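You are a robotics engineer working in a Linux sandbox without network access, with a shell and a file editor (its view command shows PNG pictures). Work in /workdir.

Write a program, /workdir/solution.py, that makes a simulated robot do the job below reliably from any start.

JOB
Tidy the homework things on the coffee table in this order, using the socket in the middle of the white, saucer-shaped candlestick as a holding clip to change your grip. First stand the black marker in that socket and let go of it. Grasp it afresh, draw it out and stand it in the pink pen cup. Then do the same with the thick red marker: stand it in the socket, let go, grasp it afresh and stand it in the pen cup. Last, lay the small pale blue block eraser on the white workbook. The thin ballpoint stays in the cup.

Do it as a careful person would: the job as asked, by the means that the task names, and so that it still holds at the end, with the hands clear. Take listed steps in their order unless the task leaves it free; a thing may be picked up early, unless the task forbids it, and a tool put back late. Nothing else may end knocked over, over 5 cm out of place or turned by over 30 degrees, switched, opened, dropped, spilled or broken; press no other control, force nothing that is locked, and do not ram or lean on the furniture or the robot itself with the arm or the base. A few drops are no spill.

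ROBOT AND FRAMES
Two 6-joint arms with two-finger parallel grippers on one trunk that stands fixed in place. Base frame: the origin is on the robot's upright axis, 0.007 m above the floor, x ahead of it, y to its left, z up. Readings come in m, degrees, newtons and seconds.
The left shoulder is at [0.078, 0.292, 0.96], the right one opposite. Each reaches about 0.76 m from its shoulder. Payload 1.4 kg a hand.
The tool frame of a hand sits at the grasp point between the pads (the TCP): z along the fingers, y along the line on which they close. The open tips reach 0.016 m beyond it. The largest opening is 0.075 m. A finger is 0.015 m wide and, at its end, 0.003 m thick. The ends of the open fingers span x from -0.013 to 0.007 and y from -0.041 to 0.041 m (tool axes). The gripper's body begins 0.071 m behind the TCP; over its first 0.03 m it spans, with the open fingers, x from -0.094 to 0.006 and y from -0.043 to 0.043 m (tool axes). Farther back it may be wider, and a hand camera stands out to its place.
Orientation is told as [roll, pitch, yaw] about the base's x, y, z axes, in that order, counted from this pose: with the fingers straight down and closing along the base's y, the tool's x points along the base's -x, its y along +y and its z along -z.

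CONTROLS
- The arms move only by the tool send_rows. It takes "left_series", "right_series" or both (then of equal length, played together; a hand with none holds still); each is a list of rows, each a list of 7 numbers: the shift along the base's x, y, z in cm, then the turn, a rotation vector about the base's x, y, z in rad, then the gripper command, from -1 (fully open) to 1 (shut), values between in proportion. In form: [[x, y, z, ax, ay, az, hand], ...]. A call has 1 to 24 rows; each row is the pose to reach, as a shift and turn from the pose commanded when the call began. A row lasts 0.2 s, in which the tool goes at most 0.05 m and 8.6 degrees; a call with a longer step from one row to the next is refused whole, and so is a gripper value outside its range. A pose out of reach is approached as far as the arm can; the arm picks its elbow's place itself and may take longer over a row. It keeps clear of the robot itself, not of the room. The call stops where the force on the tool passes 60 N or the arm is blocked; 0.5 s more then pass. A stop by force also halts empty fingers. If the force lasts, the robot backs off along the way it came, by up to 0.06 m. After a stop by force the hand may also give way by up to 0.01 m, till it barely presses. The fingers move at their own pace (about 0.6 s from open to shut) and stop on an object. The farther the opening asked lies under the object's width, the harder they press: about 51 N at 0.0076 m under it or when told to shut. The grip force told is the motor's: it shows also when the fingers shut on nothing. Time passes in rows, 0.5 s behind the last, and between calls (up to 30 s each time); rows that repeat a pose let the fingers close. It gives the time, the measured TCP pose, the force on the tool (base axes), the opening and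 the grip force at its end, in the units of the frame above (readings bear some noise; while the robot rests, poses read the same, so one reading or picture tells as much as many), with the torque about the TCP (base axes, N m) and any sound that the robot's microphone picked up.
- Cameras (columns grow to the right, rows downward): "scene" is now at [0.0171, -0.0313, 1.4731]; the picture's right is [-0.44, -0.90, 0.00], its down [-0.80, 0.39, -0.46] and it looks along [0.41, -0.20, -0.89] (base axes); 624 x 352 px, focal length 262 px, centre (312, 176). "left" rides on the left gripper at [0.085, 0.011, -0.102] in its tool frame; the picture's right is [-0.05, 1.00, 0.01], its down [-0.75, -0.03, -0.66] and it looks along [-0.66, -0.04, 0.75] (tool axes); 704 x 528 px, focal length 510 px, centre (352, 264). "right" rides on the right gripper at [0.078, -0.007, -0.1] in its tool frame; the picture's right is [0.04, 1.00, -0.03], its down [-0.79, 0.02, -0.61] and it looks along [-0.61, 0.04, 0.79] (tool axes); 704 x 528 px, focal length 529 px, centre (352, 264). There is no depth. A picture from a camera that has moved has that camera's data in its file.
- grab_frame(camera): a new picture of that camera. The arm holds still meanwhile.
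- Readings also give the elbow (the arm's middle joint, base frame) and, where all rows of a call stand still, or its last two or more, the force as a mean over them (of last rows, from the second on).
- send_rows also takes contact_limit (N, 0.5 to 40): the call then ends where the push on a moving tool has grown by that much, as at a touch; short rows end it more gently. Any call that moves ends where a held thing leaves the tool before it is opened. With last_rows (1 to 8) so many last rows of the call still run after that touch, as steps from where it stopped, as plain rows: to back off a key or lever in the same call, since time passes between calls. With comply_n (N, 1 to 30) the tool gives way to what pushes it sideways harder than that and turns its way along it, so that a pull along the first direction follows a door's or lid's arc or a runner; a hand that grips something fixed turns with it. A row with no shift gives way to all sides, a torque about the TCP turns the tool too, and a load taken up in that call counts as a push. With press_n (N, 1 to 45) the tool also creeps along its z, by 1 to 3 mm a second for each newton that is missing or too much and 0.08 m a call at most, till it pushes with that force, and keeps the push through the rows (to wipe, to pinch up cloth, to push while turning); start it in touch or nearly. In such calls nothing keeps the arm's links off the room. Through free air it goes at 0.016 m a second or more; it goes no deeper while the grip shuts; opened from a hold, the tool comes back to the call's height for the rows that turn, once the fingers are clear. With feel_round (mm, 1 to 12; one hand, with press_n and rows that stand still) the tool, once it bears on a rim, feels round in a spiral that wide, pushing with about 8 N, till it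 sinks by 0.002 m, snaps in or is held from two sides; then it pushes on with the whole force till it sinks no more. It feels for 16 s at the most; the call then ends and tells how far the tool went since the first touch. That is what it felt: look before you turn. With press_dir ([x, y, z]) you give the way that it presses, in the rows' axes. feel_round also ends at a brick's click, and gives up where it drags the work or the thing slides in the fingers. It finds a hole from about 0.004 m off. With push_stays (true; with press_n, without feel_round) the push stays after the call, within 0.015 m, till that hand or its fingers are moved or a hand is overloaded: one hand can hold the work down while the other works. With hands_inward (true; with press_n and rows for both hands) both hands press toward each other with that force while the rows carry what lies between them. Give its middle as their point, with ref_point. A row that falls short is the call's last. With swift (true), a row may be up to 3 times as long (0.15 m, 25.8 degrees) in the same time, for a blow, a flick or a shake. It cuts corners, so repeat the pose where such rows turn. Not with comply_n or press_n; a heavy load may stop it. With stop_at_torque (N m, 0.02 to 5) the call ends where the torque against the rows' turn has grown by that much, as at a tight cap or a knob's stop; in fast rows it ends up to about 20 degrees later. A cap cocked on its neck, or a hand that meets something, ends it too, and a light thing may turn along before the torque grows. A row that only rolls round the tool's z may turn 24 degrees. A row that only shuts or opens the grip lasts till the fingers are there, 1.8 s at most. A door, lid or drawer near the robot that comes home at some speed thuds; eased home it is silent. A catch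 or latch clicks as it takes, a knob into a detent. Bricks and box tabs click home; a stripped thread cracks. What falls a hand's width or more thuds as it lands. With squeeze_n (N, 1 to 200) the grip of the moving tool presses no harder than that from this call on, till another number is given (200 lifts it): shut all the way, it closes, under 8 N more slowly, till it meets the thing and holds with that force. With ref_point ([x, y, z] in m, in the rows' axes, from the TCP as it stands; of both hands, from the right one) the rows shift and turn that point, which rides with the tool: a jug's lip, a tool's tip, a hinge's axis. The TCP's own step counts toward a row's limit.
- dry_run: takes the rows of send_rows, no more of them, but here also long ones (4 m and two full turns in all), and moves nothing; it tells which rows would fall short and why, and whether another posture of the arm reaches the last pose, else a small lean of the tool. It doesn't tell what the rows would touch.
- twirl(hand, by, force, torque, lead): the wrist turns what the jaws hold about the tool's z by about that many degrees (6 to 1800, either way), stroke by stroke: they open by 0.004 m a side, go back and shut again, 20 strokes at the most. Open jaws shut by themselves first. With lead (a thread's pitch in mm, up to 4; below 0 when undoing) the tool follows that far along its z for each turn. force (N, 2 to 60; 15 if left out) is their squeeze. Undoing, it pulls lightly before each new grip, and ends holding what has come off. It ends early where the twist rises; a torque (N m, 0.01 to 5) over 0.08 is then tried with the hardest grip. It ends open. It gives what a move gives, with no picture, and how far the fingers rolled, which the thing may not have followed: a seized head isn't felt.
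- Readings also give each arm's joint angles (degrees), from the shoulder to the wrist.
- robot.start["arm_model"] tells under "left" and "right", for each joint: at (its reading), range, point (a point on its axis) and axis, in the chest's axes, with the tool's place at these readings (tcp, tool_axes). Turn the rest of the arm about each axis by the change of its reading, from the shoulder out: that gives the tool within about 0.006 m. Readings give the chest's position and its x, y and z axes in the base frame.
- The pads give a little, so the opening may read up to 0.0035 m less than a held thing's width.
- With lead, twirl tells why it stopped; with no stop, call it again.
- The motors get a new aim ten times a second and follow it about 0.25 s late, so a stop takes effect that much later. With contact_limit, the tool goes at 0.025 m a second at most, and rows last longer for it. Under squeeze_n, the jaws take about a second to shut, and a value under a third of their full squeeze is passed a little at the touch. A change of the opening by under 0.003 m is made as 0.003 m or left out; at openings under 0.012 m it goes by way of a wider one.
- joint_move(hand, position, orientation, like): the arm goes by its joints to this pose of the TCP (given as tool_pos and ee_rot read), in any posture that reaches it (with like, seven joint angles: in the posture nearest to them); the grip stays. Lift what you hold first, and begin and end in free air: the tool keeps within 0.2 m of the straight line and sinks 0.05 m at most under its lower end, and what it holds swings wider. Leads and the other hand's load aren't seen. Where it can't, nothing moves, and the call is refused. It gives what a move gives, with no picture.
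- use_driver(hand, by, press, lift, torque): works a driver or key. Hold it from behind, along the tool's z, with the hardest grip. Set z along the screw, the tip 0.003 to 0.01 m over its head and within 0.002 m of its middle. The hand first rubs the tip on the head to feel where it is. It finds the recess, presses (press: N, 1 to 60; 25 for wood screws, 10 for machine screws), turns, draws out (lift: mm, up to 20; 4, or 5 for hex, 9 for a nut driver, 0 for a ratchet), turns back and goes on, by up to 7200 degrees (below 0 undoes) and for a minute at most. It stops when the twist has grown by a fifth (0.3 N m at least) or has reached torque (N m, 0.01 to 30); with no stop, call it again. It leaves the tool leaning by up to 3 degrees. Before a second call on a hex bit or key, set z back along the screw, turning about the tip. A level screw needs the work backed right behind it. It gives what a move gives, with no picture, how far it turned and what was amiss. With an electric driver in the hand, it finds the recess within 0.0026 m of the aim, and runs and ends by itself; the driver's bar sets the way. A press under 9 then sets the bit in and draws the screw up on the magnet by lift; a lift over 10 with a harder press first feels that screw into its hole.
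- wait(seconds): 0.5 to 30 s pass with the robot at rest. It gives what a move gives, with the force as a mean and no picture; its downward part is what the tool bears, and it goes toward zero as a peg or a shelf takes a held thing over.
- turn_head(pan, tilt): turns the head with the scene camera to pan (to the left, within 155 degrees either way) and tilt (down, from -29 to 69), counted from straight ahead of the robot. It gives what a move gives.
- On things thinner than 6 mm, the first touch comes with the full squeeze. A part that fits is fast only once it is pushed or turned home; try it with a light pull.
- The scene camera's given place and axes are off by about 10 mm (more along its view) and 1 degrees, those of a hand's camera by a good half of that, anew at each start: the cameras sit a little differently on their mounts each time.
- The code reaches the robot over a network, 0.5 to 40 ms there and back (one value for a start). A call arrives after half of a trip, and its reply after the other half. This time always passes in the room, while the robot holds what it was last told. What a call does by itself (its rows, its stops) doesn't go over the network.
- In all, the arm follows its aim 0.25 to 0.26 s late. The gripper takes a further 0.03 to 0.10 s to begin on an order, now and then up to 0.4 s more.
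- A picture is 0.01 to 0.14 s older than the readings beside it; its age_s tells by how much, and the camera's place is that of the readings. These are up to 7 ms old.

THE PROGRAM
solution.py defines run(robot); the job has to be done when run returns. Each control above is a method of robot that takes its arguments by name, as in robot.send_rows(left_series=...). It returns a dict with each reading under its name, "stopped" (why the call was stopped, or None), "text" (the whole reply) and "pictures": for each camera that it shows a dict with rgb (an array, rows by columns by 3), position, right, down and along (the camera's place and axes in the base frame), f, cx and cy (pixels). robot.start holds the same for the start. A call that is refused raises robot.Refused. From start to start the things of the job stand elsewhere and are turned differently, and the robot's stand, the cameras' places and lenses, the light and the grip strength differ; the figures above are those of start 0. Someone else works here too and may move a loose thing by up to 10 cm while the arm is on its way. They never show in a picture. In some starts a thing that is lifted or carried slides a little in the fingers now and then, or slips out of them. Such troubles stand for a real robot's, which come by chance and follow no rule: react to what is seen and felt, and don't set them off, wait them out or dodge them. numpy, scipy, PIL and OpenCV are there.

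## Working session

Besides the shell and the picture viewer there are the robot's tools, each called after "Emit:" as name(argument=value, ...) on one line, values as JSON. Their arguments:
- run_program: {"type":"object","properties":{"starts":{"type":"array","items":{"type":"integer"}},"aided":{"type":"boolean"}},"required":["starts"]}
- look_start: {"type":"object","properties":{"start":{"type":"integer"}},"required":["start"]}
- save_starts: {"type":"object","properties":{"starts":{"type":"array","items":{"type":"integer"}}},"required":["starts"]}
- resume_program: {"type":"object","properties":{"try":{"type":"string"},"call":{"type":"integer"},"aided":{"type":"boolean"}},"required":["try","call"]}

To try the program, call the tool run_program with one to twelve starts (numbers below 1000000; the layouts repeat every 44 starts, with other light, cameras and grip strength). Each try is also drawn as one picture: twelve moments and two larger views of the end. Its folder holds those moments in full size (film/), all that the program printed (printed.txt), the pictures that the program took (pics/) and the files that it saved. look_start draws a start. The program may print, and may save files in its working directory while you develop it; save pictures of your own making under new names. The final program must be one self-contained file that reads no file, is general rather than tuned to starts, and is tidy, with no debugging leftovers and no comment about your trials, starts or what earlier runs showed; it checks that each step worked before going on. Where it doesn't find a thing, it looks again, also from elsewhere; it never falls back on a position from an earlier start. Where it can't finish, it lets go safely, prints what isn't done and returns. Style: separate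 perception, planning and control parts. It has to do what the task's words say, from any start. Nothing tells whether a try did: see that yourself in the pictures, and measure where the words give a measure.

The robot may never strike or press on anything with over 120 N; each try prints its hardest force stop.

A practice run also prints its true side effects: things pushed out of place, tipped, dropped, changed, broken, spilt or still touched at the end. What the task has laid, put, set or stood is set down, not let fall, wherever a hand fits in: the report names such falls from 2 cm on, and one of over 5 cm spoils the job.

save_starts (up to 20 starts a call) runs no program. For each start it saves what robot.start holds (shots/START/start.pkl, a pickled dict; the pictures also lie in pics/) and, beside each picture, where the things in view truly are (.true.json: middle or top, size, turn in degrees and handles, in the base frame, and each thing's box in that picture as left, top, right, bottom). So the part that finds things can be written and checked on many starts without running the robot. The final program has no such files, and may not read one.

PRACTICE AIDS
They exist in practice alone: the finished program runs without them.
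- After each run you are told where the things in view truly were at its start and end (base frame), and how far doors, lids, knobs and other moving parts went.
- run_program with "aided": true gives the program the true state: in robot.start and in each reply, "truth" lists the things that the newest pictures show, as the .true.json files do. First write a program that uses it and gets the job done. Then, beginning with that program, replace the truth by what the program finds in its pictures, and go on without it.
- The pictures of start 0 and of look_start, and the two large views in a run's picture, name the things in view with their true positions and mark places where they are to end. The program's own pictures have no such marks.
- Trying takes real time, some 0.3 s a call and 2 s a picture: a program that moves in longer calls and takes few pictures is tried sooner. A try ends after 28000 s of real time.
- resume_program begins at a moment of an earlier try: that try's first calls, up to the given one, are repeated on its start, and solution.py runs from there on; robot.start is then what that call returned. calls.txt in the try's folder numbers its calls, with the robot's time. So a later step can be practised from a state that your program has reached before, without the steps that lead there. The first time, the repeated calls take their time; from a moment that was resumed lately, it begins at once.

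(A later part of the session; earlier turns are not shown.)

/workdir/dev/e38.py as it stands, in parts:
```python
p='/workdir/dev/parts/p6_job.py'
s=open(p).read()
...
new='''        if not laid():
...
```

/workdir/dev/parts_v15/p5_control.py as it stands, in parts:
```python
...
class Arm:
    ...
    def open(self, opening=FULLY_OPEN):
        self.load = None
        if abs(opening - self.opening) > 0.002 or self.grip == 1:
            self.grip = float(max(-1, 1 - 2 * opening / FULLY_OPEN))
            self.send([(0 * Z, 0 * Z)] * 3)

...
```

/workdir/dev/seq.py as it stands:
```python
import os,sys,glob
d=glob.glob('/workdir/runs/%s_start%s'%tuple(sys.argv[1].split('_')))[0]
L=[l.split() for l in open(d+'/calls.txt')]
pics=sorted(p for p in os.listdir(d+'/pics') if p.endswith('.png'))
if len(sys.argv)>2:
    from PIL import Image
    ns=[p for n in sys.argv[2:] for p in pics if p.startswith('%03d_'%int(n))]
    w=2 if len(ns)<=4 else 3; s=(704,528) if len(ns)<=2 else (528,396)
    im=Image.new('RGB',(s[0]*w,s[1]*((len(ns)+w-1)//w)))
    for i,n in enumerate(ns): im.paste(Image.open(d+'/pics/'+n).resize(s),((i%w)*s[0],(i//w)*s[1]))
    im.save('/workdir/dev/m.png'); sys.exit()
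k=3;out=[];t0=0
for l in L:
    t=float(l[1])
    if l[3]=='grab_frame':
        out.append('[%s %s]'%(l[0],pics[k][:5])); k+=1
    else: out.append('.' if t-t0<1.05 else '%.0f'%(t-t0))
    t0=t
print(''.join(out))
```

View /workdir/dev/m.png

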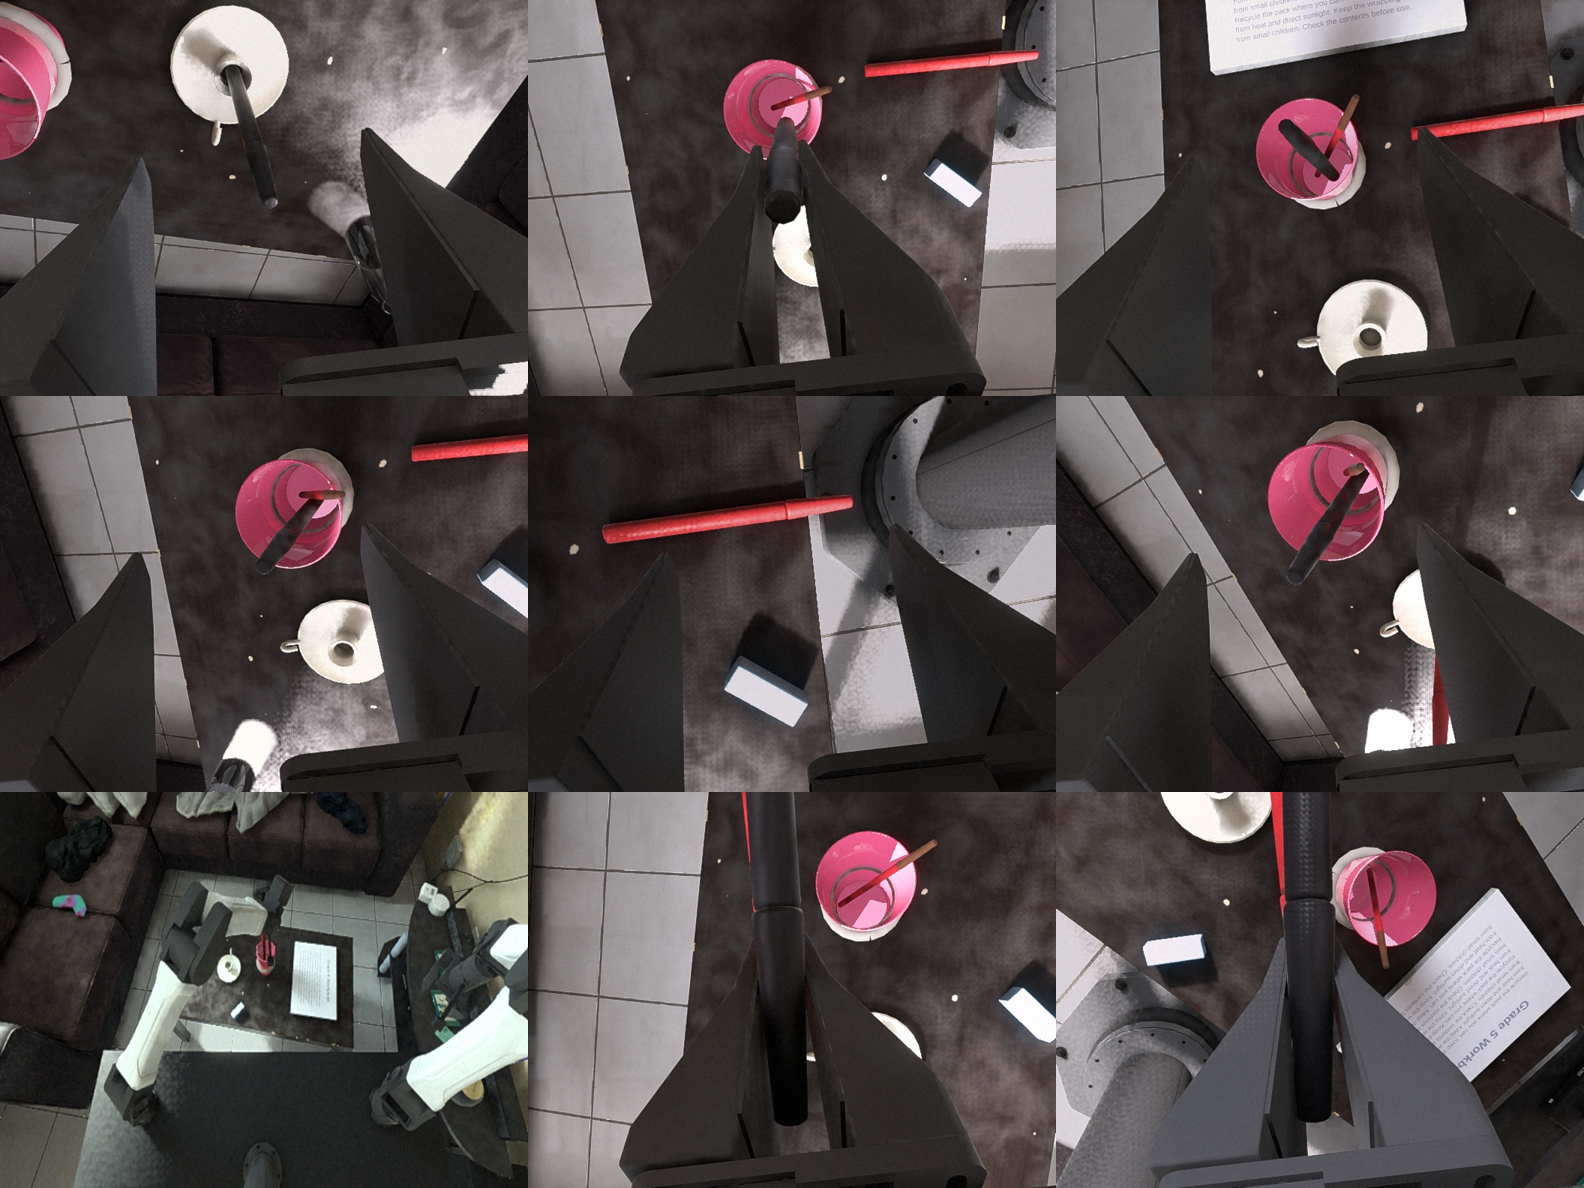

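```bash
cd /workdir/dev && sed -n 1,330p parts/p4_plan.py
```

```text
# ======================================================================================
# Planning, 1: free space, routes and viewpoints
# ======================================================================================

RANDOM = np.random.default_rng(0)
FINGERS_DOWN = turn(np.pi * Y)
FINGERTIP = np.array([0.005, 0.0, 0.0155])
ENOUGH = 0.012  # clearance or reach margin beyond which a plan gets no better
WELL_CLEAR = 0.055  # clearance wanted on the way from one place to another
JOINT_LEVERS = np.array([0.5, 0.5, 0.4, 0.25, 0.2, 0.12])  # roughly how far each joint moves the hand
RAISING = np.array([0, -35, 25, 10, 0, 0]) * DEG  # a change of the joints that lifts the hand
EXPLORED_RADIUS, CLUTTER_HEIGHT = 0.25, 0.15  # farther from the known things, others may stand

# The hand as balls (x, y, z, radius) in mm; a finger's y counts from its pad. Fingertips and
# loads are meant to touch things, so their balls are smaller by ENOUGH.
FINGER_BALLS = np.array([(2, 1.5, 13, -10), (0, 3, -2, -8), (-16, 3, -2, -8), (0, 6, -22, 4),
                         (-34, 5, -24, 5), (-2, 11, -48, 13), (-32, 9, -50, 13), (-60, 6, -48, 12),
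                         (-85, 6, -60, 13), (-4, 13, -72, 14), (-45, 10, -72, 14)]) / 1000
BODY_BALLS = np.array([(x, y, -88, 24) for x in (-76, -44, -12) for y in (-25, 25)]
                      + [(-44, 0, z, 43) for z in (-115, -155, -190)] + [(40, 0, -115, 18)]) / 1000
WRIST_MOTOR = np.array([(-45, 0, 0), (-72, 0, 0), (-50, 0, -40)]) / 1000  # in the flange's axes
LINK_RADIUS = 0.04


class Space:
    """The room that one arm has, with its present load and a given opening."""

    def __init__(self, arm, world, opening=None, without=(), loaded=True, other_stays=False):
        self.linkage, self.floor = arm.linkage(), world.table.height()
        self.explored = KDTree(np.reshape(world.supported + list(world.last_place.values()), (-1, 3))[:, :2])
        self.capsules = world.capsules(without) + [(0 * Z, 0.85 * Z, 0.09)]
        self.capsules.append((*(np.outer([-0.4, 0.4], Y) + [STAND_EDGE_X - 0.03, 0, STAND_Z - 0.06]), 0.045))
        joints = arm.other.joints() if other_stays else parked(arm.other.side)
        other = [origin(f) for f in arm.other.linkage().frames(joints)[1:]]
        self.capsules += [(a, b, 0.065) for a, b in zip(other, other[1:])]
        finger = FINGER_BALLS + [0, (arm.opening if opening is None else opening) / 2, 0, 0]
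        balls = [finger, finger * [1, -1, 1, 1], BODY_BALLS, np.r_[origin(arm.mount()), 0.022]]
        load = arm.load
        self.leeway = 0.07 if load else 0.4
        if load and loaded:
            extent = load.kind.extent()
            spine = np.outer(np.linspace(-0.5, 0.5, 15), np.eye(3)[extent.argmax()] * np.ptp(extent))
            middle = (load.kind.corners.min(0) + load.kind.corners.max(0)) / 2
            balls.append(np.c_[place(load.local(), spine + middle), np.full(15, extent.min() / 2 - ENOUGH)])
        self.balls = np.vstack(balls)

    def clearance(self, q):
        _, elbow, wrist, flange, tool = self.linkage.frames(q)
        forearm = np.linspace(origin(elbow), origin(wrist), 5, axis=-2)
        centres = np.concatenate([place(tool, self.balls[:, :3]), place(flange, WRIST_MOTOR), forearm], -2)
        height = centres[..., 2] - self.floor
        explored = EXPLORED_RADIUS - self.explored.query(centres[..., :2])[0]
        distance = np.clip(explored, height - CLUTTER_HEIGHT, height)
        for a, b, radius in self.capsules:
            distance = np.minimum(distance, segment_distance(centres, a, b) - radius)
        return (distance - np.r_[self.balls[:, 3], [LINK_RADIUS] * 8]).min(-1)

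    def ease(self, *stages, enough=ENOUGH):
        """For stacks of tool poses: the least of reach margin and clearance over the stages."""
        def least(*stages):
            joints = [self.linkage.joints(poses) for poses in stages]
            ease = np.min([np.minimum(self.linkage.margin(q) * 2, enough) for q in joints], 0)
            for q in joints:
                hopeful = ease > -0.001
                if hopeful.any():
                    ease[hopeful] = np.minimum(ease[hopeful], self.clearance(q[hopeful]))
            return ease

        return in_batches(least, *(poses.reshape(-1, 4, 4) for poses in stages)).reshape(stages[0].shape[:-2])

    def rate(self, paths):
        """For paths through joint waypoints: cost, least clearance, and how much room lacks at the worst spot.

        The room that is wanted tapers toward what the two ends have.
        """
        q = np.linspace(paths[:, :-1], paths[:, 1:], 15, axis=2).reshape(len(paths), -1, 6)
        clearance, margin, hand = self.clearance(q), self.linkage.margin(q), origin(self.linkage.tool(q))
        room = np.minimum(clearance, WELL_CLEAR + 10 * np.minimum(margin, 0))
        wanted = np.min([room[0, end] + 0.3 * norm(hand - hand[0, end]) for end in (0, -1)], 0)
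        lack = (np.minimum(wanted, WELL_CLEAR) - room).max(1)
        tight = np.maximum(WELL_CLEAR - clearance, 0) / 0.02
        strained = np.maximum(0.004 - margin, 0) / 0.002
        flattened = hand * [1, 1, 0.6]
        astray = np.maximum(segment_distance(flattened, *flattened[0, [0, -1]]) - self.leeway, 0) / 0.03
        steps = norm(np.gradient(q, axis=1) * JOINT_LEVERS)
        cost = (steps * (1 + tight ** 4 + strained ** 2 + astray ** 2)).sum(1) + (lack / 0.012) ** 3
        return cost, clearance.min(1), lack

    def route(self, start, goal):
        """Joint waypoints of a short way that keeps well clear, and its least clearance."""
        best = np.linspace(start, goal, 4)
        (cost,), (least,), _ = self.rate(best[None])
        if cost < 1.1 * norm((goal - start) * JOINT_LEVERS):
            return best[1:], least
        for _ in range(4):
            for count, spread in ((120, 1.0), (60, 0.4), (60, 0.2)):
                paths = np.repeat(best[None], count + 1, 0)
                if spread == 1.0:
                    paths[1:, 1:3] = start + times(RANDOM.uniform([0, 0.6], [0.4, 1], (count, 2)), goal - start)
                    paths[1:, 1:3] += times(RANDOM.uniform(0, 1, (count, 2)), RAISING)
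                noise = RANDOM.normal(0, np.array([5, 7, 9, 9, 6, 6]) * DEG, (count, 2, 6))
                paths[1:, 1:3] += spread * noise * RANDOM.uniform(0.1, 1, (count, 1, 1))
                costs, leasts, lacks = self.rate(paths)
                best, least, lack = (values[costs.argmin()] for values in (paths, leasts, lacks))
            if lack < 0.01:
                break
        return best[1:], least


def viewpoints(arm, world, points, distances, tilts, count=5000):
    """Reachable joint poses whose picture would show the points.

    Gives the joints, the camera poses and the share of the points in plain view.
    """
    view = arm.blank_view()
    roomy = cv2.erode(view.free, np.ones((25, 25)), borderValue=0)
    middle = (points.min(0) + points.max(0)) / 2
    lean = times(np.tan(RANDOM.uniform(*tilts, count) * DEG), heading(RANDOM.uniform(0, 7, count)))
    ray = unit(lean - Z)
    aim = view.rays(view.centre + RANDOM.uniform([-110, -190], [110, 10], (count, 2)))
    cameras = (shift(middle - times(RANDOM.uniform(*distances, count), ray)) @ swing(-Z, ray) @ FINGERS_DOWN
               @ turn(times(RANDOM.uniform(-np.pi, np.pi, count), Z)) @ swing(aim, Z))
    tools = cameras @ inverse(arm.mount())
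    usable = Space(arm, world).ease(tools, enough=0.05) > 0.03
    cameras, tools = cameras[usable], tools[usable]
    if not len(tools):
        raise OutOfSight('no viewpoint is in reach')
    shown = sample(roomy, view.pixels(place(inverse(cameras), points)), cv2.INTER_NEAREST) > 0
    if CUP in world.things:
        cup = world.things[CUP].position()
        sight = np.linspace(points[None], origin(cameras)[:, None], 12)
        behind = (segment_distance(sight, cup + 0.03 * Z, cup + 0.1 * Z) < 0.05).any(0)
        shown &= ~behind | (norm((points - cup) * LEVEL) < 0.07) & (points[:, 2] > cup[2] + 0.04)
    return arm.joints_for(tools), cameras, shown.mean(-1)


def outskirts(body):
    """Points on and just round a resting thing: what a good picture of it shows."""
    base = footing(body)
    corners = place(inverse(base), body.corners())
    low, high = corners.min(0) - 0.015 * LEVEL, corners.max(0) + 0.015 * LEVEL
    return place(base, np.stack(grid(*[np.linspace(*ends) for ends in zip(low, high, (4, 3, 2))]), -1))


def plan_view(arm, world, points, distances=(0.22, 0.42), tilts=(0, 35), unlike=()):
    """Joints for a near, steep view of the points, from another side than the views `unlike`."""
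    q, cameras, shown = viewpoints(arm, world, points, distances, tilts)
    offset = origin(cameras) - points.mean(0)
    merit = 6 * shown - 3 * norm(offset) + 3 * unit(offset)[:, 2] - 0.12 * norm(q - arm.joints())
    novelty = 0.35
    for view in unlike:
        novelty = np.minimum(novelty, norm(unit(offset) - unit(origin(view.camera()) - points.mean(0))))
    return q[(merit + 4 * novelty).argmax()]


def plan_calibration(arm, world, count):
    """Views of the candlestick and the cup from postures that differ as much as possible."""
    points = np.vstack([world.things[CANDLESTICK].corners()[::2], world.things[CUP].corners()[::8]])
    q, _, shown = viewpoints(arm, world, points, (0.25, 0.48), (0, 42), count=12000)
    q = q[shown >= min(0.9, np.quantile(shown, 0.7))]
    chosen = [q[norm(q - arm.joints()).argmin()]]
    while len(chosen) < count:
        gaps = norm((q[:, None] - chosen) * [1.5, 1.5, 1.2, 1, 1, 0.45]).min(1)
        chosen.append(q[gaps.argmax()])
    tours = np.array([[chosen[0], *rest] for rest in itertools.permutations(chosen[1:])])
    return tours[abs(np.diff(tours, axis=1)).max(-1).sum(1).argmin()]


def plan_asides(arm, world, pose, distance, count):
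    """Up to so many roomy tool poses round this one, in which the load shows against other grounds."""
    poses = shift(distance * heading(np.arange(6) * 60 * DEG)) @ pose
    ease = Space(arm, world).ease(poses, enough=0.05)
    return [poses[index] for index in np.argsort(-ease)[:count] if ease[index] > 0.008]


def parked(side):
    return np.array([SIDES[side] * 48, 22, 108, 38, 0, 0]) * DEG


# ======================================================================================
# Planning, 2: grips and places
# ======================================================================================

class Grips:
    """Tool poses in a thing's frame, how much each is disliked, and each one's ease later on."""

    def __init__(self, poses, dislike):
        self.poses, self.dislike = poses, dislike
        self.later = {side: np.full(len(poses), ENOUGH) for side in SIDES}


def pen_grip(height, slant, pad):
    """The tool's pose on a pen that rises along z from the origin; slant 0 is from above."""
    return shift(times(height, Z)) @ turn(times(np.pi - slant, Y)) @ turn(np.pi * Z) @ shift(-pad)


def lying_grips(pen, end, height, slant, bank):
    """Grips on a lying pen, in its footing; height counts from the plain (1) or cap end (-1)."""
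    pad = FINGERTIP - pen.radius * (times(np.cos(slant), X) + times(np.sin(slant), Z))
    upright = pen_grip(height, slant, pad)
    lying = turn(times((1 - end) * np.pi / 2, Z)) @ pen.rest @ shift(-pen.length / 2 * Z)
    return lying @ turn(times(bank, Z)) @ upright, upright


def socket_stances(world):
    """Poses for the lower end of a pen in the socket, and how much each is disliked."""
    leans = np.vstack([0 * X] + [tilt * DEG * heading(np.arange(6) * 60 * DEG) for tilt in (3, 6)])
    lean, spin = grid(np.arange(len(leans)), np.arange(0, 360, 6) * DEG)
    floor = world.things[CANDLESTICK].position() + SOCKET_FLOOR * Z
    return shift(floor) @ turn(leans[lean]) @ turn(times(spin, Z)), 0.05 * norm(leans[lean])


def socket_ease(space, tools):
    return space.ease(tools, shift(0.1 * Z) @ tools, shift(0.025 * Z) @ tools @ shift(-0.05 * Z))


def plan_socket_stance(arm, world):
    """How to stand the held marker in the socket, counted from the candlestick's middle."""
    stances, dislike = socket_stances(world)
    tools = stances @ arm.load.grip()
    ease = socket_ease(Space(arm, world, 0.06, loaded=False), tools)
    merit = ease - dislike - 0.0005 * abs(arm.joints_for(tools)[:, 5])
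    return shift(-world.things[CANDLESTICK].position()) @ stances[merit.argmax()]


def grips_for_socket(arms, world, pen):
    """Grips on a lying marker from which the hand can turn it upright and see its lower end."""
    heights = np.arange(pen.length - 0.095, pen.length - 0.044, 0.01)
    slants = np.arange(50, 81, 6) * DEG
    bank, height, slant = grid(np.array([-9, 0, 9]) * DEG, heights, slants)
    poses, upright = lying_grips(pen, 1, height, slant, bank)
    grips = Grips(poses, 0.012 * abs(bank) + 0.03 * (slant - 63 * DEG) ** 2
                  + 0.04 * abs(height - heights[1]))
    stances, dislike = socket_stances(world)
    for side, arm in arms.items():
        space = Space(arm, world, 0.06, without=[pen])
        tools = stances @ upright[:len(heights) * len(slants), None]
        grips.later[side] = np.tile((socket_ease(space, tools) - dislike).max(1), 3)
    return grips


def grips_for_carrying(kind):
    """Grips from above on a lying marker, or on the eraser by its sides or by its ends."""
    if kind is ERASER:
        way, slant, bank = grid(np.arange(8), np.arange(-48, 49, 12) * DEG, np.arange(-18, 19, 9) * DEG)
        yaw, off = np.c_[grid([0, np.pi], [-0.014, 0, 0.014]), grid([-np.pi / 2, np.pi / 2], 0)][:, way]
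        by_ends = way >= 6
        bank = np.where(by_ends, 0.4 * bank, bank)
        poses = (shift(0.007 * Z + times(off, X)) @ turn(times(yaw, Z)) @ turn(times(bank, X))
                 @ turn(times(slant, Y)) @ FINGERS_DOWN @ shift([0.002, 0, -0.015]))
        return Grips(poses, 0.15 * abs(off) + 0.004 * abs(slant) + 0.016 * abs(bank) + 0.003 * by_ends)
    end, off, slant = grid([1, -1], np.arange(-0.045, 0.061, 0.015), np.arange(39, 100, 5) * DEG)
    return Grips(lying_grips(kind, end, kind.length / 2 + off, slant, 0)[0],
                 0.04 * abs(off) + 0.008 * (slant - 75 * DEG) ** 2)


def lowering_ease(space, tools):
    return space.ease(tools, shift(0.05 * Z) @ tools)


def workbook_spots(world):
    """Footings for the eraser well inside the workbook, and how much each is disliked."""
    x, y, yaw = grid(np.linspace(-0.09, 0.09, 7), np.linspace(-0.05, 0.05, 5), np.arange(0, 360, 20) * DEG)
    spots = shift(np.c_[x, y, 0 * x + WORKBOOK.extent()[2]]) @ turn(times(yaw, Z))
    return footing(world.things[WORKBOOK]) @ spots, 0.06 * np.hypot(x, 1.5 * y)


def grips_for_workbook(arms, world):
    grips = grips_for_carrying(ERASER)
    spots, dislike = workbook_spots(world)
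    for side, arm in arms.items():
        space = Space(arm, world, 0.045, without=[ERASER, WORKBOOK])
        grips.later[side] = (lowering_ease(space, spots[::5] @ grips.poses[:, None]) - dislike[::5]).max(1)
    return grips


def plan_laying(arm, world, spots, dislike, without=()):
    """The best (merit, footing, grip) to lay the load down at one of these footings."""
    grips = [arm.load.kind.rest @ turn(roll * Z) @ inverse(arm.load.local()) for roll in (0, np.pi)]
    grip = min(grips, key=lambda grip: grip[2, 2])
    ease = lowering_ease(Space(arm, world, arm.opening + 0.02, without, loaded=False), spots @ grip)
    merit = ease - dislike - 0.0005 * norm(arm.joints_for(spots @ grip) - arm.joints())
    return merit.max(), spots[merit.argmax()], grip


def pick_opening(world, kind, grip):
    """Wide for tolerance, but narrow where the fingers lean sideways or pass close to a neighbour."""
    if kind is ERASER:
        return np.where(abs(grip[..., 0, 1]) > 0.5, FULLY_OPEN, 0.045)
    middle = world.things[kind].position()
    gap = min(segment_distance(middle, a, b) - radius for a, b, radius in world.capsules([kind]))
    wide = np.minimum(2 * gap - 0.014, 0.036 - 0.05 * abs(grip[..., 2, 1]))
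    return (np.maximum(wide, 0.023) + 0.025 * abs(grip[..., 0, 1])).round(3)


def pick_merits(arm, world, kind, footings, grips):
    """For each footing and grip, how good it is to pick the thing up so; less so where the like has failed."""
    later, openings = grips.later[arm.side], pick_opening(world, kind, grips.poses)
    merits = np.full((len(footings), len(later)), -1.0)
    for opening in np.unique(openings[later > 0]):
        these = (later > 0) & (openings == opening)
        tools = footings[:, None] @ grips.poses[these]
        ease = lowering_ease(Space(arm, world, opening, without=[kind]), tools)
        failed = sum(np.exp(-(((tools - miss) * [1, 1, 1, 30]) ** 2).sum((-1, -2))) for miss in arm.misses)
        merits[:, these] = np.minimum(ease, later[these]) + 0.2 * (ease + later[these] - 2 * ENOUGH) - 0.003 * failed
    return merits - grips.dislike - 0.001 * (not arm.calibration.done)


def plan_pick(arms, world, kind, grips):
    """The best (merit, arm, grip) for a thing as it lies."""
    here = footing(world.things[kind])[None]
    options = [(pick_merits(arm, world, kind, here, grips)[0], arm) for arm in arms.values()]
    merits, arm = max(options, key=lambda option: option[0].max())
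    return merits.max(), arm, grips.poses[merits.argmax()]


def room_at(world, kind, footings):
    """How far the other things are from the middle line of one that lies at these footings."""
    spine = place(footings, np.outer(np.linspace(-0.5, 0.5, 11), kind.extent().max() * X) + 0.008 * Z)
    return np.min([segment_distance(spine, a, b) - r for a, b, r in world.capsules([kind])], (0, 2))


def askew(world, kind, grips, skew, bank):
    """These grips with the hand rolled round the pen, and turned so that the shutting fingers turn the pen."""
    pivots = shift(origin(grips.poses) * X + origin(kind.rest))
    turns = pivots @ turn(skew * Z) @ turn(bank * X) @ inverse(pivots)
    cramped = np.maximum(0.025 - room_at(world, kind, footing(world.things[kind]) @ turns), 0)
    return Grips(turns @ grips.poses, grips.dislike + 0.008 * abs(skew) + 0.1 * bank ** 2 + cramped * bool(skew))
```

```bash
cd /workdir/dev && cat parts/p5_control.py; grep -n "^CUP_\|^BLACK\|^RED\|^BALLPOINT\|^SOCKET_" -A1 parts/p2_fit.py | head -40
```

```text
# ======================================================================================
# Control
# ======================================================================================

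class Setback(Exception):
    """A step did not go as planned; the job looks again and decides what to do."""


class OutOfSight(Setback):
    """A place cannot be looked at."""


class BadGrip(Setback):
    """The load doesn't sit in the fingers as believed; it has to be put down and taken anew."""


class Arm:
    """Moves one arm in true coordinates, allowing for its calibration and its joints' friction."""

    FRICTION_LAG = np.array([0.19, 0.72, 0.22, 0.25, 0.36, 0.26]) * DEG + BACKLASH
    GENTLE_SQUEEZE, FULL_SQUEEZE = 15, 200  # newtons

    def __init__(self, robot, side):
        self.robot, self.side, self.calibration = robot, side, Calibration(side)
        self.other = self.load = self.lost = None
        self.grip, self.misses, self.fell_short = -1.0, [], False
        self.told_joints, self.backlash, self.lag = np.zeros((3, 6))
        self.note(robot.start)
        self.look(robot.start['pictures'].get(side))

    def note(self, reply):
        rotation = Rotation.from_euler('xyz', reply[self.side + '_ee_rot'], degrees=True)
        told = frame(rotation.as_matrix(), reply[self.side + '_tool_pos']) @ FINGERS_DOWN
        before, self.told_joints = self.told_joints, self.calibration.nominal.joints(told)
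        self.backlash = np.clip(self.backlash + before - self.told_joints, -BACKLASH, BACKLASH)
        self.opening = reply[self.side + '_gripper_width']

    def linkage(self):
        return self.calibration.linkage()

    def offset(self, told):
        """How far the joints truly are from these readings, apart from their backlash."""
        calibration = self.calibration
        return calibration.joint_error.value + self.view.slack.value + calibration.nominal.droop(told)

    def readings_for(self, joints):
        return joints - self.offset(joints - self.offset(joints))

    def joints(self):
        return self.told_joints + self.offset(self.told_joints) + self.backlash

    def joints_for(self, poses):
        """The joints for these tool poses; a roll that is only just past its limit is kept at it."""
        joints = self.linkage().joints(poses)
        roll = (joints[..., 5] - self.calibration.joint_error.value[5]) / DEG
        excess = roll - np.clip(roll, -ROLL_LIMIT, ROLL_LIMIT)
        joints[..., 5] -= np.where(abs(excess) < 3, excess * DEG, 0)
        return joints

    def pose(self):
        return self.linkage().tool(self.joints())

    def mount(self):
        return self.view.mount()

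    def look(self, picture=None):
        picture = picture or self.robot.grab_frame(camera=self.side)['pictures'][self.side]
        self.view = HandView(picture, self.calibration, self.told_joints, self.backlash, self.opening)
        return self.masked(self.view) if self.calibration.done else self.view

    def masked(self, view):
        view.hide_hand()
        if self.load:
            view.hide(Outline(self.load, view).pixels, margin=3)
        return view

    def blank_view(self):
        """The latest view with only the hand, as it is now, masked: for planning the next."""
        view = copy.copy(self.view)
        view.opening = self.opening
        return self.masked(view)

    def send(self, changes, **options):
        """Play rows, each given as a shift and a rotation vector from where the call begins."""
        rows = [[*map(float, np.r_[100 * moved, turned]), self.grip] for moved, turned in changes]
        try:
            reply = self.robot.send_rows(**{self.side + '_series': rows}, **options)
        except self.robot.Refused as refusal:
            raise Setback(f'a move was refused: {refusal}') from refusal
        self.note(reply)
        self.fell_short = any('out of reach' in key for key in reply)
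        if self.load and self.opening < 0.006:
            self.lost, self.load = (self.load.kind, origin(self.pose() @ self.load.local())), None
            raise Setback(f'the {self.lost[0].name} slipped out of the fingers')
        if reply['stopped']:
            raise Setback(f"the {self.side} arm stopped: {reply['stopped']}")

    def follow(self, waypoints, pace=1.0):
        """Go through joint waypoints; the command leads each joint by its friction lag."""
        corners = self.readings_for(np.vstack([self.joints(), waypoints]))
        if abs(corners[-1, 5]) > (ROLL_LIMIT + 2) * DEG:
            raise Setback(f'the {self.side} wrist cannot turn that far')
        fine = np.linspace(corners[:-1], corners[1:], 40, axis=1).reshape(-1, 6)
        poses = self.calibration.nominal.tool(fine)
        steps = inverse(poses[:-1]) @ poses[1:]
        rows = np.r_[0, np.cumsum(np.maximum(norm(origin(steps)) / 0.025, norm(turn_of(steps)) / (5 * DEG)))]
        eased = np.interp(np.linspace(0, 1, int(rows[-1] / pace) + 3), [0, 0.2, 0.8, 1], [0, 0.13, 0.87, 1])
        path = np.transpose([np.interp(eased * rows[-1], rows, column) for column in fine.T])
        commands = [path[0] + self.lag]
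        for before, q in zip(path, path[1:]):
            self.lag = np.clip(self.lag + 12 * (q - before), -self.FRICTION_LAG, self.FRICTION_LAG)
            commands.append(q + self.lag)
        commands.append(commands[-1])
        for first in range(0, len(commands) - 1, 24):
            part = self.calibration.nominal.tool(commands[first:first + 25])
            self.play(part)
            if norm(origin(part[-1] - self.calibration.nominal.tool(self.told_joints))) > 0.035:
                if not self.fell_short:  # all rows have run, so the tool presses on something
                    self.play(part[::-1])
                raise Setback(f'the {self.side} arm was held up on its way')

    def play(self, poses):
        """Command these poses in turn; the first stands for the present command."""
        self.send(zip(origin(poses[1:] - poses[0]), turn_of(poses[1:] @ inverse(poses[0]))))

    def glide(self, goal, pace=0.5):
        """Go in a straight line."""
        start = self.pose()
        part = np.linspace(0, 1, 7)[1:]
        poses = turn(times(part, turn_of(goal @ inverse(start)))) @ start
        poses[:, :3, 3] = origin(start) + times(part, origin(goal) - origin(start))
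        self.follow(self.joints_for(poses), pace)

    def approach(self, goal, way, gaps):
        """Go to a pose by stops at these distances before it; no joint that bears weight reverses."""
        for gap in gaps:
            if dot(origin(goal) - origin(self.pose()), way) > gap + 0.001:
                self.glide(shift(-gap * way) @ goal)

    def descend_to(self, goal):
        """Come to a pose from above, as the arm does most exactly."""
        if self.joints_for(goal)[1] < self.joints()[1] + 0.7 * DEG:
            self.glide(shift(0.03 * Z) @ goal)
        self.approach(goal, -Z, [0.006])
        if self.pose()[2, 3] > goal[2, 3] + 0.024:
            raise Setback(f'the {self.side} hand met something on its way down')
        self.glide(goal)

    def inch(self, offset):
        """A short step that the joints' friction has already been taken up for."""
        joints = np.linspace(self.joints(), self.joints_for(shift(offset) @ self.pose()), 3)
        self.play(self.calibration.nominal.tool(self.readings_for(joints)))

    def touch_down(self, goal, beyond, way=-Z):
        """Go on till the tool or its load is borne; gives how far beyond the goal that was."""
        def depth():
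            return dot(origin(self.pose()) - origin(goal), way)

        self.glide(shift(0.002 * way) @ self.pose())
        pressed, touches = 0.0, 0
        while depth() < beyond:
            before = depth()
            step = 0.003 if pressed > 0.002 else np.clip(0.3 * abs(before), 0.003, 0.009)
            astray = origin(self.pose()) - origin(goal) - before * way
            self.inch(step * way - np.clip(0.4 * astray, -0.001, 0.001))
            pressed = max(0.0, min(pressed, 0.0022) + step - (depth() - before) - 0.0003)
            touches = touches + 1 if pressed > 0.003 and step < 0.004 else 0
            if touches >= (2 if before < -0.02 else 1):  # so early, a joint may merely have stuck
                reached = depth()
                if not self.load:
                    self.inch(-pressed * way)
                return min(reached, beyond)
        return np.inf

    def open(self, opening=FULLY_OPEN):
        self.load = None
        if abs(opening - self.opening) > 0.002 or self.grip == 1:
            self.grip = float(max(-1, 1 - 2 * opening / FULLY_OPEN))
            self.send([(0 * Z, 0 * Z)] * 3)

    def grasp(self, kind, pose):
        """Shut the fingers gently on a thing at this pose, and note how it sits between them.

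        A marker is then gripped hard against pivoting; rubber is not, as it may cling to a pad.
        """
        before, self.grip = self.opening, 1.0
        hold = self.GENTLE_SQUEEZE if kind is ERASER else self.FULL_SQUEEZE
        try:
            for squeeze in (self.GENTLE_SQUEEZE, hold):
                self.send([(0 * Z, 0 * Z)] * 3, squeeze_n=squeeze)
            held = inverse(self.pose()) @ pose
            width = kind.extent()[abs(held[1, :3]).argmax()]
            if not width - 0.007 < self.opening < width + 0.006:
                raise Setback(f'the fingers did not shut on the {kind.name}')
        except Setback:
            self.open(before)
            raise
        if isinstance(kind, Pen):
            along = unit(axis(held, 2) * [1, 0, 1])
            middle = origin(swing(axis(held, 2), along) @ held) * [1, 0, 1]
            held = frame(np.transpose([np.cross(Y, along), Y, along]), middle)
        self.load = Held(kind, held)
88:BLACK = Pen('black marker', 0.215, 0.0075, 'bluish', partly_black)
89:RED = Pen('red marker', 0.185, 0.0075, 'red', red_not_black)
90:BALLPOINT = Pen('ballpoint', 0.175, 0.004, 'dark', lambda r, g, b: any_colour(r, g, b).any(-1))
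91-
92:SOCKET_FLOOR, SOCKET_TOP = 0.005, 0.035
93:CUP_FLOOR, CUP_TOP, CUP_FLOOR_RADIUS, CUP_TOP_RADIUS = 0.004, 0.125, 0.0215, 0.040
94-
```

```bash
cd /workdir/dev && sed -n '/^def cup_stances/,$p' parts/p4_plan.py; grep -n "CUP_HOVER =" parts/*; sed -n '/^class Held/,/^class /p' parts/p2_fit.py | head -40; sed -n '/^def measure_held/,$p' parts/p2b_pens.py
```

```text
def cup_stances(world, pen, count=6):
    """Poses for a pen's lower end in the cup, clear of wall and other pens, and their dislike."""
    foot_way, foot_out, top_way, top_out = grid(np.arange(12) * 30 * DEG, [0.003, 0.007, 0.0105],
                                                np.arange(18) * 20 * DEG, [0.005, 0.011, 0.017])
    foot = times(foot_out, heading(foot_way)) + CUP_FLOOR * Z
    lean = unit(times(top_out, heading(top_way)) + CUP_TOP * Z - foot)
    stances = shift(world.things[CUP].position() + foot) @ swing(Z, lean)
    spine = place(stances, np.outer(np.linspace(0.006, 0.23, 30), Z))
    room = np.minimum(CUP_FLOOR_RADIUS + 0.002 - foot_out, CUP_TOP_RADIUS - 0.01 - top_out) - pen.radius
    for other in world.pens_in(CUP):
        distance = segment_distance(spine, *pen_ends(other.pose(), other.kind)).min(1)
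        room = np.minimum(room, distance - pen.radius - other.kind.radius)
    dislike = 0.01 * np.arccos(lean[:, 2]) - room
    best = [np.where(top_way == way, dislike, 1).argmin() for way in np.unique(top_way)]
    best = sorted(best, key=lambda i: dislike[i])[:count]
    stance, spin = grid(best, np.arange(0, 360, 12) * DEG)
    return stances[stance] @ turn(times(spin, Z)), 1.5 * (dislike[stance] - dislike.min())


CUP_HOVER = CUP_TOP + 0.025


def cup_ease(arm, world, pen, stances, grip):
    space = Space(arm, world, 0.035, without=[pen, CUP], loaded=False)
    return space.ease(stances @ shift(CUP_HOVER * Z) @ grip, stances @ grip)


def plan_cup_stance(arm, world):
    """How to stand the held marker in the cup, counted from the cup's middle."""
    stances, dislike = cup_stances(world, arm.load.kind)
    ease = cup_ease(arm, world, arm.load.kind, stances, arm.load.grip())
    merit = ease - dislike - 0.0005 * norm(arm.joints_for(stances @ arm.load.grip()) - arm.joints())
    return shift(-world.things[CUP].position()) @ stances[merit.argmax()]


def lower_end(body):
    """The frame at a standing pen's lower end, with z up along the pen."""
    low, high = pen_ends(body.pose(), body.kind)
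    return shift(low) @ swing(Z, unit(high - low))


def plan_regrasp(arms, world, pen):
    """The best (merit, arm, grip) near the top of the pen in the socket, with the cup in mind."""
    slants = np.array([-55, -40, -25, -12, 0, 10, 20, 32, 44, 56, 66]) * DEG
    hides_end = np.exp(-((slants - 38 * DEG) / (14 * DEG)) ** 2) + 1.2 * (slants < 0)
    upright = pen_grip(pen.length - 0.026 + 0 * slants, slants, np.array([-0.004, 0, 0.004]))
    grips = turn(times(np.arange(0, 360, 10) * DEG, Z)) @ upright[:, None]
    foot = lower_end(world.things[pen])
    stances, dislike = cup_stances(world, pen)
    options = []
    for arm in arms.values():
        later = (cup_ease(arm, world, pen, stances, upright[:, None]) - dislike).max(1)[:, None]
        space = Space(arm, world, 0.045, without=[pen])
        now = space.ease(foot @ grips, foot @ grips @ shift(-0.06 * Z), shift(origin(foot) + 0.06 * Z) @ grips)
        twist = norm(arm.joints_for(foot @ grips)[..., 4:])
        merits = (0.8 * np.minimum(now, later) + 0.1 * (now + later) - 0.0005 * twist
                  - (0.005 * hides_end + 0.001 * abs(slants - 10 * DEG))[:, None]
                  - 0.002 * (not arm.calibration.done))
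        options.append((merits.max(), arm, grips.reshape(-1, 4, 4)[merits.argmax()]))
    return max(options, key=lambda option: option[0])
parts/p4_plan.py:388:CUP_HOVER = CUP_TOP + 0.025
class Held(Body):
    """A thing between the pads: it can slide along them and turn about their line."""

    def __init__(self, kind, held):
        self.pivot = frame(held[:3, :3], 0.006 * Z)
        self.well_seen, self.end_clearness = False, 0.0
        sigma = [0.0012, 0.0005, 0.0025, 0.7 * DEG, 1 * DEG, 0]
        super().__init__(kind, InHand(), inverse(self.pivot) @ held, sigma)

    def local(self):
        return self.pivot @ nudge(self.error.value) @ self.guess

    def grip(self):
        """The tool's pose in the frame at a pen's lower end."""
        return shift(self.kind.length / 2 * Z) @ inverse(self.local())


class Finger(Body):
def measure_held(load, views):
    """How a pen sits in the fingers: as it was grasped, unless it is plainly seen to have slid."""
    views = [view.duplicate() for view in views]
    for view in views:
        view.hide_hand(margin=0)
        for edge in view.known_edges:
            cv2.polylines(view.free, [edge.round().astype(np.int32)], True, 0, 7)
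    steady = climb(Held(load.kind, load.local()), views, ACROSS_FINELY, SETTLED, ACROSS_FINELY)
    slid = climb(Held(load.kind, load.local()), views,
                 ACROSS_FINELY, IN_THE_FINGERS, ACROSS_FINELY, PITCH_FINELY, SHIFT_FINELY)
    least_colour = 0.86 if load.kind is BLACK else 0.63  # the table, too, passes for black
    for body in (steady, slid):
        body.end_clearness = max(np.nan_to_num(pen_edges(body, view)[1][0]) for view in views)
        body.well_seen = body.score > 0.37 and pen_colour(body, views) > least_colour
    slight = norm(pen_ends(slid.local(), load.kind)[0] - pen_ends(steady.local(), load.kind)[0]) < 0.012
    better = slid.score > steady.score + 0.08 and slid.end_clearness > 0.4
    return slid if better and (slight or slid.well_seen) else steady
```

```bash
cd /workdir/dev && python3 seq.py 070_6505 250 252 257 260 275 277; grep -l "did not go down to the bottom" /workdir/runs/0[56][0-9]_*/printed.txt /workdir/runs/070*/printed.txt | while read f; do echo "$(echo $f | cut -d/ -f4) $(grep -c 'red marker did not go down' $f) $(grep -c 'black marker did not go down' $f)"; done | tr '\n' ';'
```

```text
057_start5828 2 2;058_start6235 1 0;065_start6374 1 0;066_start6488 1 0;068_start6478 1 0;069_start6498 3 0;070_start6505 1 0;
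```

View /workdir/dev/m.png

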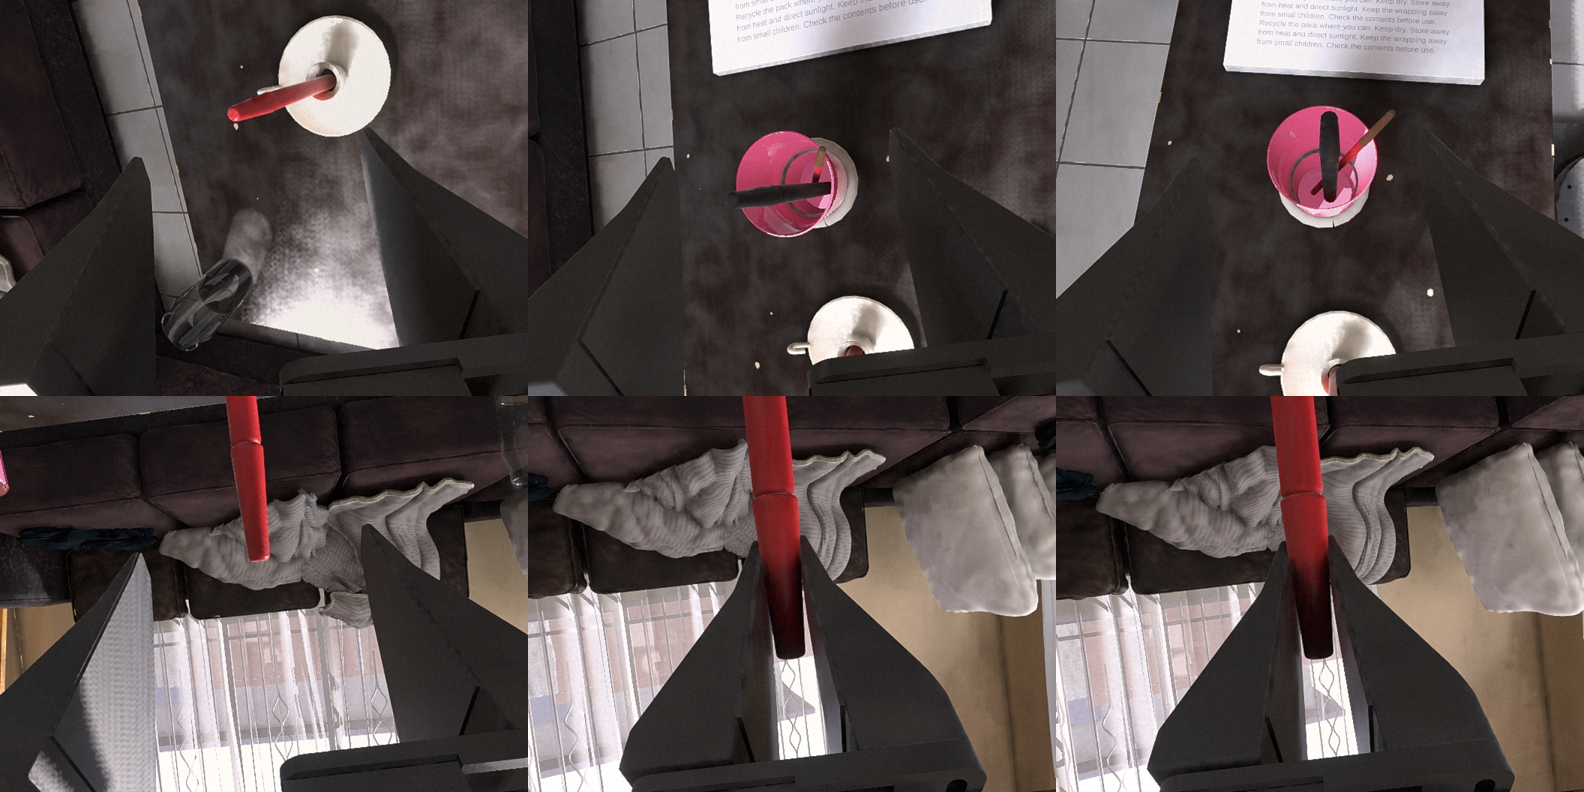

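```bash
cd /workdir/dev && cat > seq2.py <<'EOF'
import os,sys,glob
from PIL import Image, ImageDraw
d=glob.glob('/workdir/runs/%s_start%s'%tuple(sys.argv[1].split('_')))[0]
pics=sorted(p for p in os.listdir(d+'/pics') if p.endswith('.png'))
ns=[p for n in sys.argv[2:] for p in pics if p.startswith('%03d_'%int(n))]
w=4; s=(384,288)
im=Image.new('RGB',(s[0]*w,s[1]*((len(ns)+w-1)//w)));D=ImageDraw.Draw(im)
for i,n in enumerate(ns):
    im.paste(Image.open(d+'/pics/'+n).resize(s,Image.LANCZOS),((i%w)*s[0],(i//w)*s[1]));D.text(((i%w)*s[0]+3,(i//w)*s[1]+3),n[:5],fill='yellow')
im.save('/workdir/dev/m.png')
EOF
python3 seq2.py 070_6502 008 022 027 032 036 039 046 054 068 100 110 115 124 131 140 143
```

```text
(no output)
```

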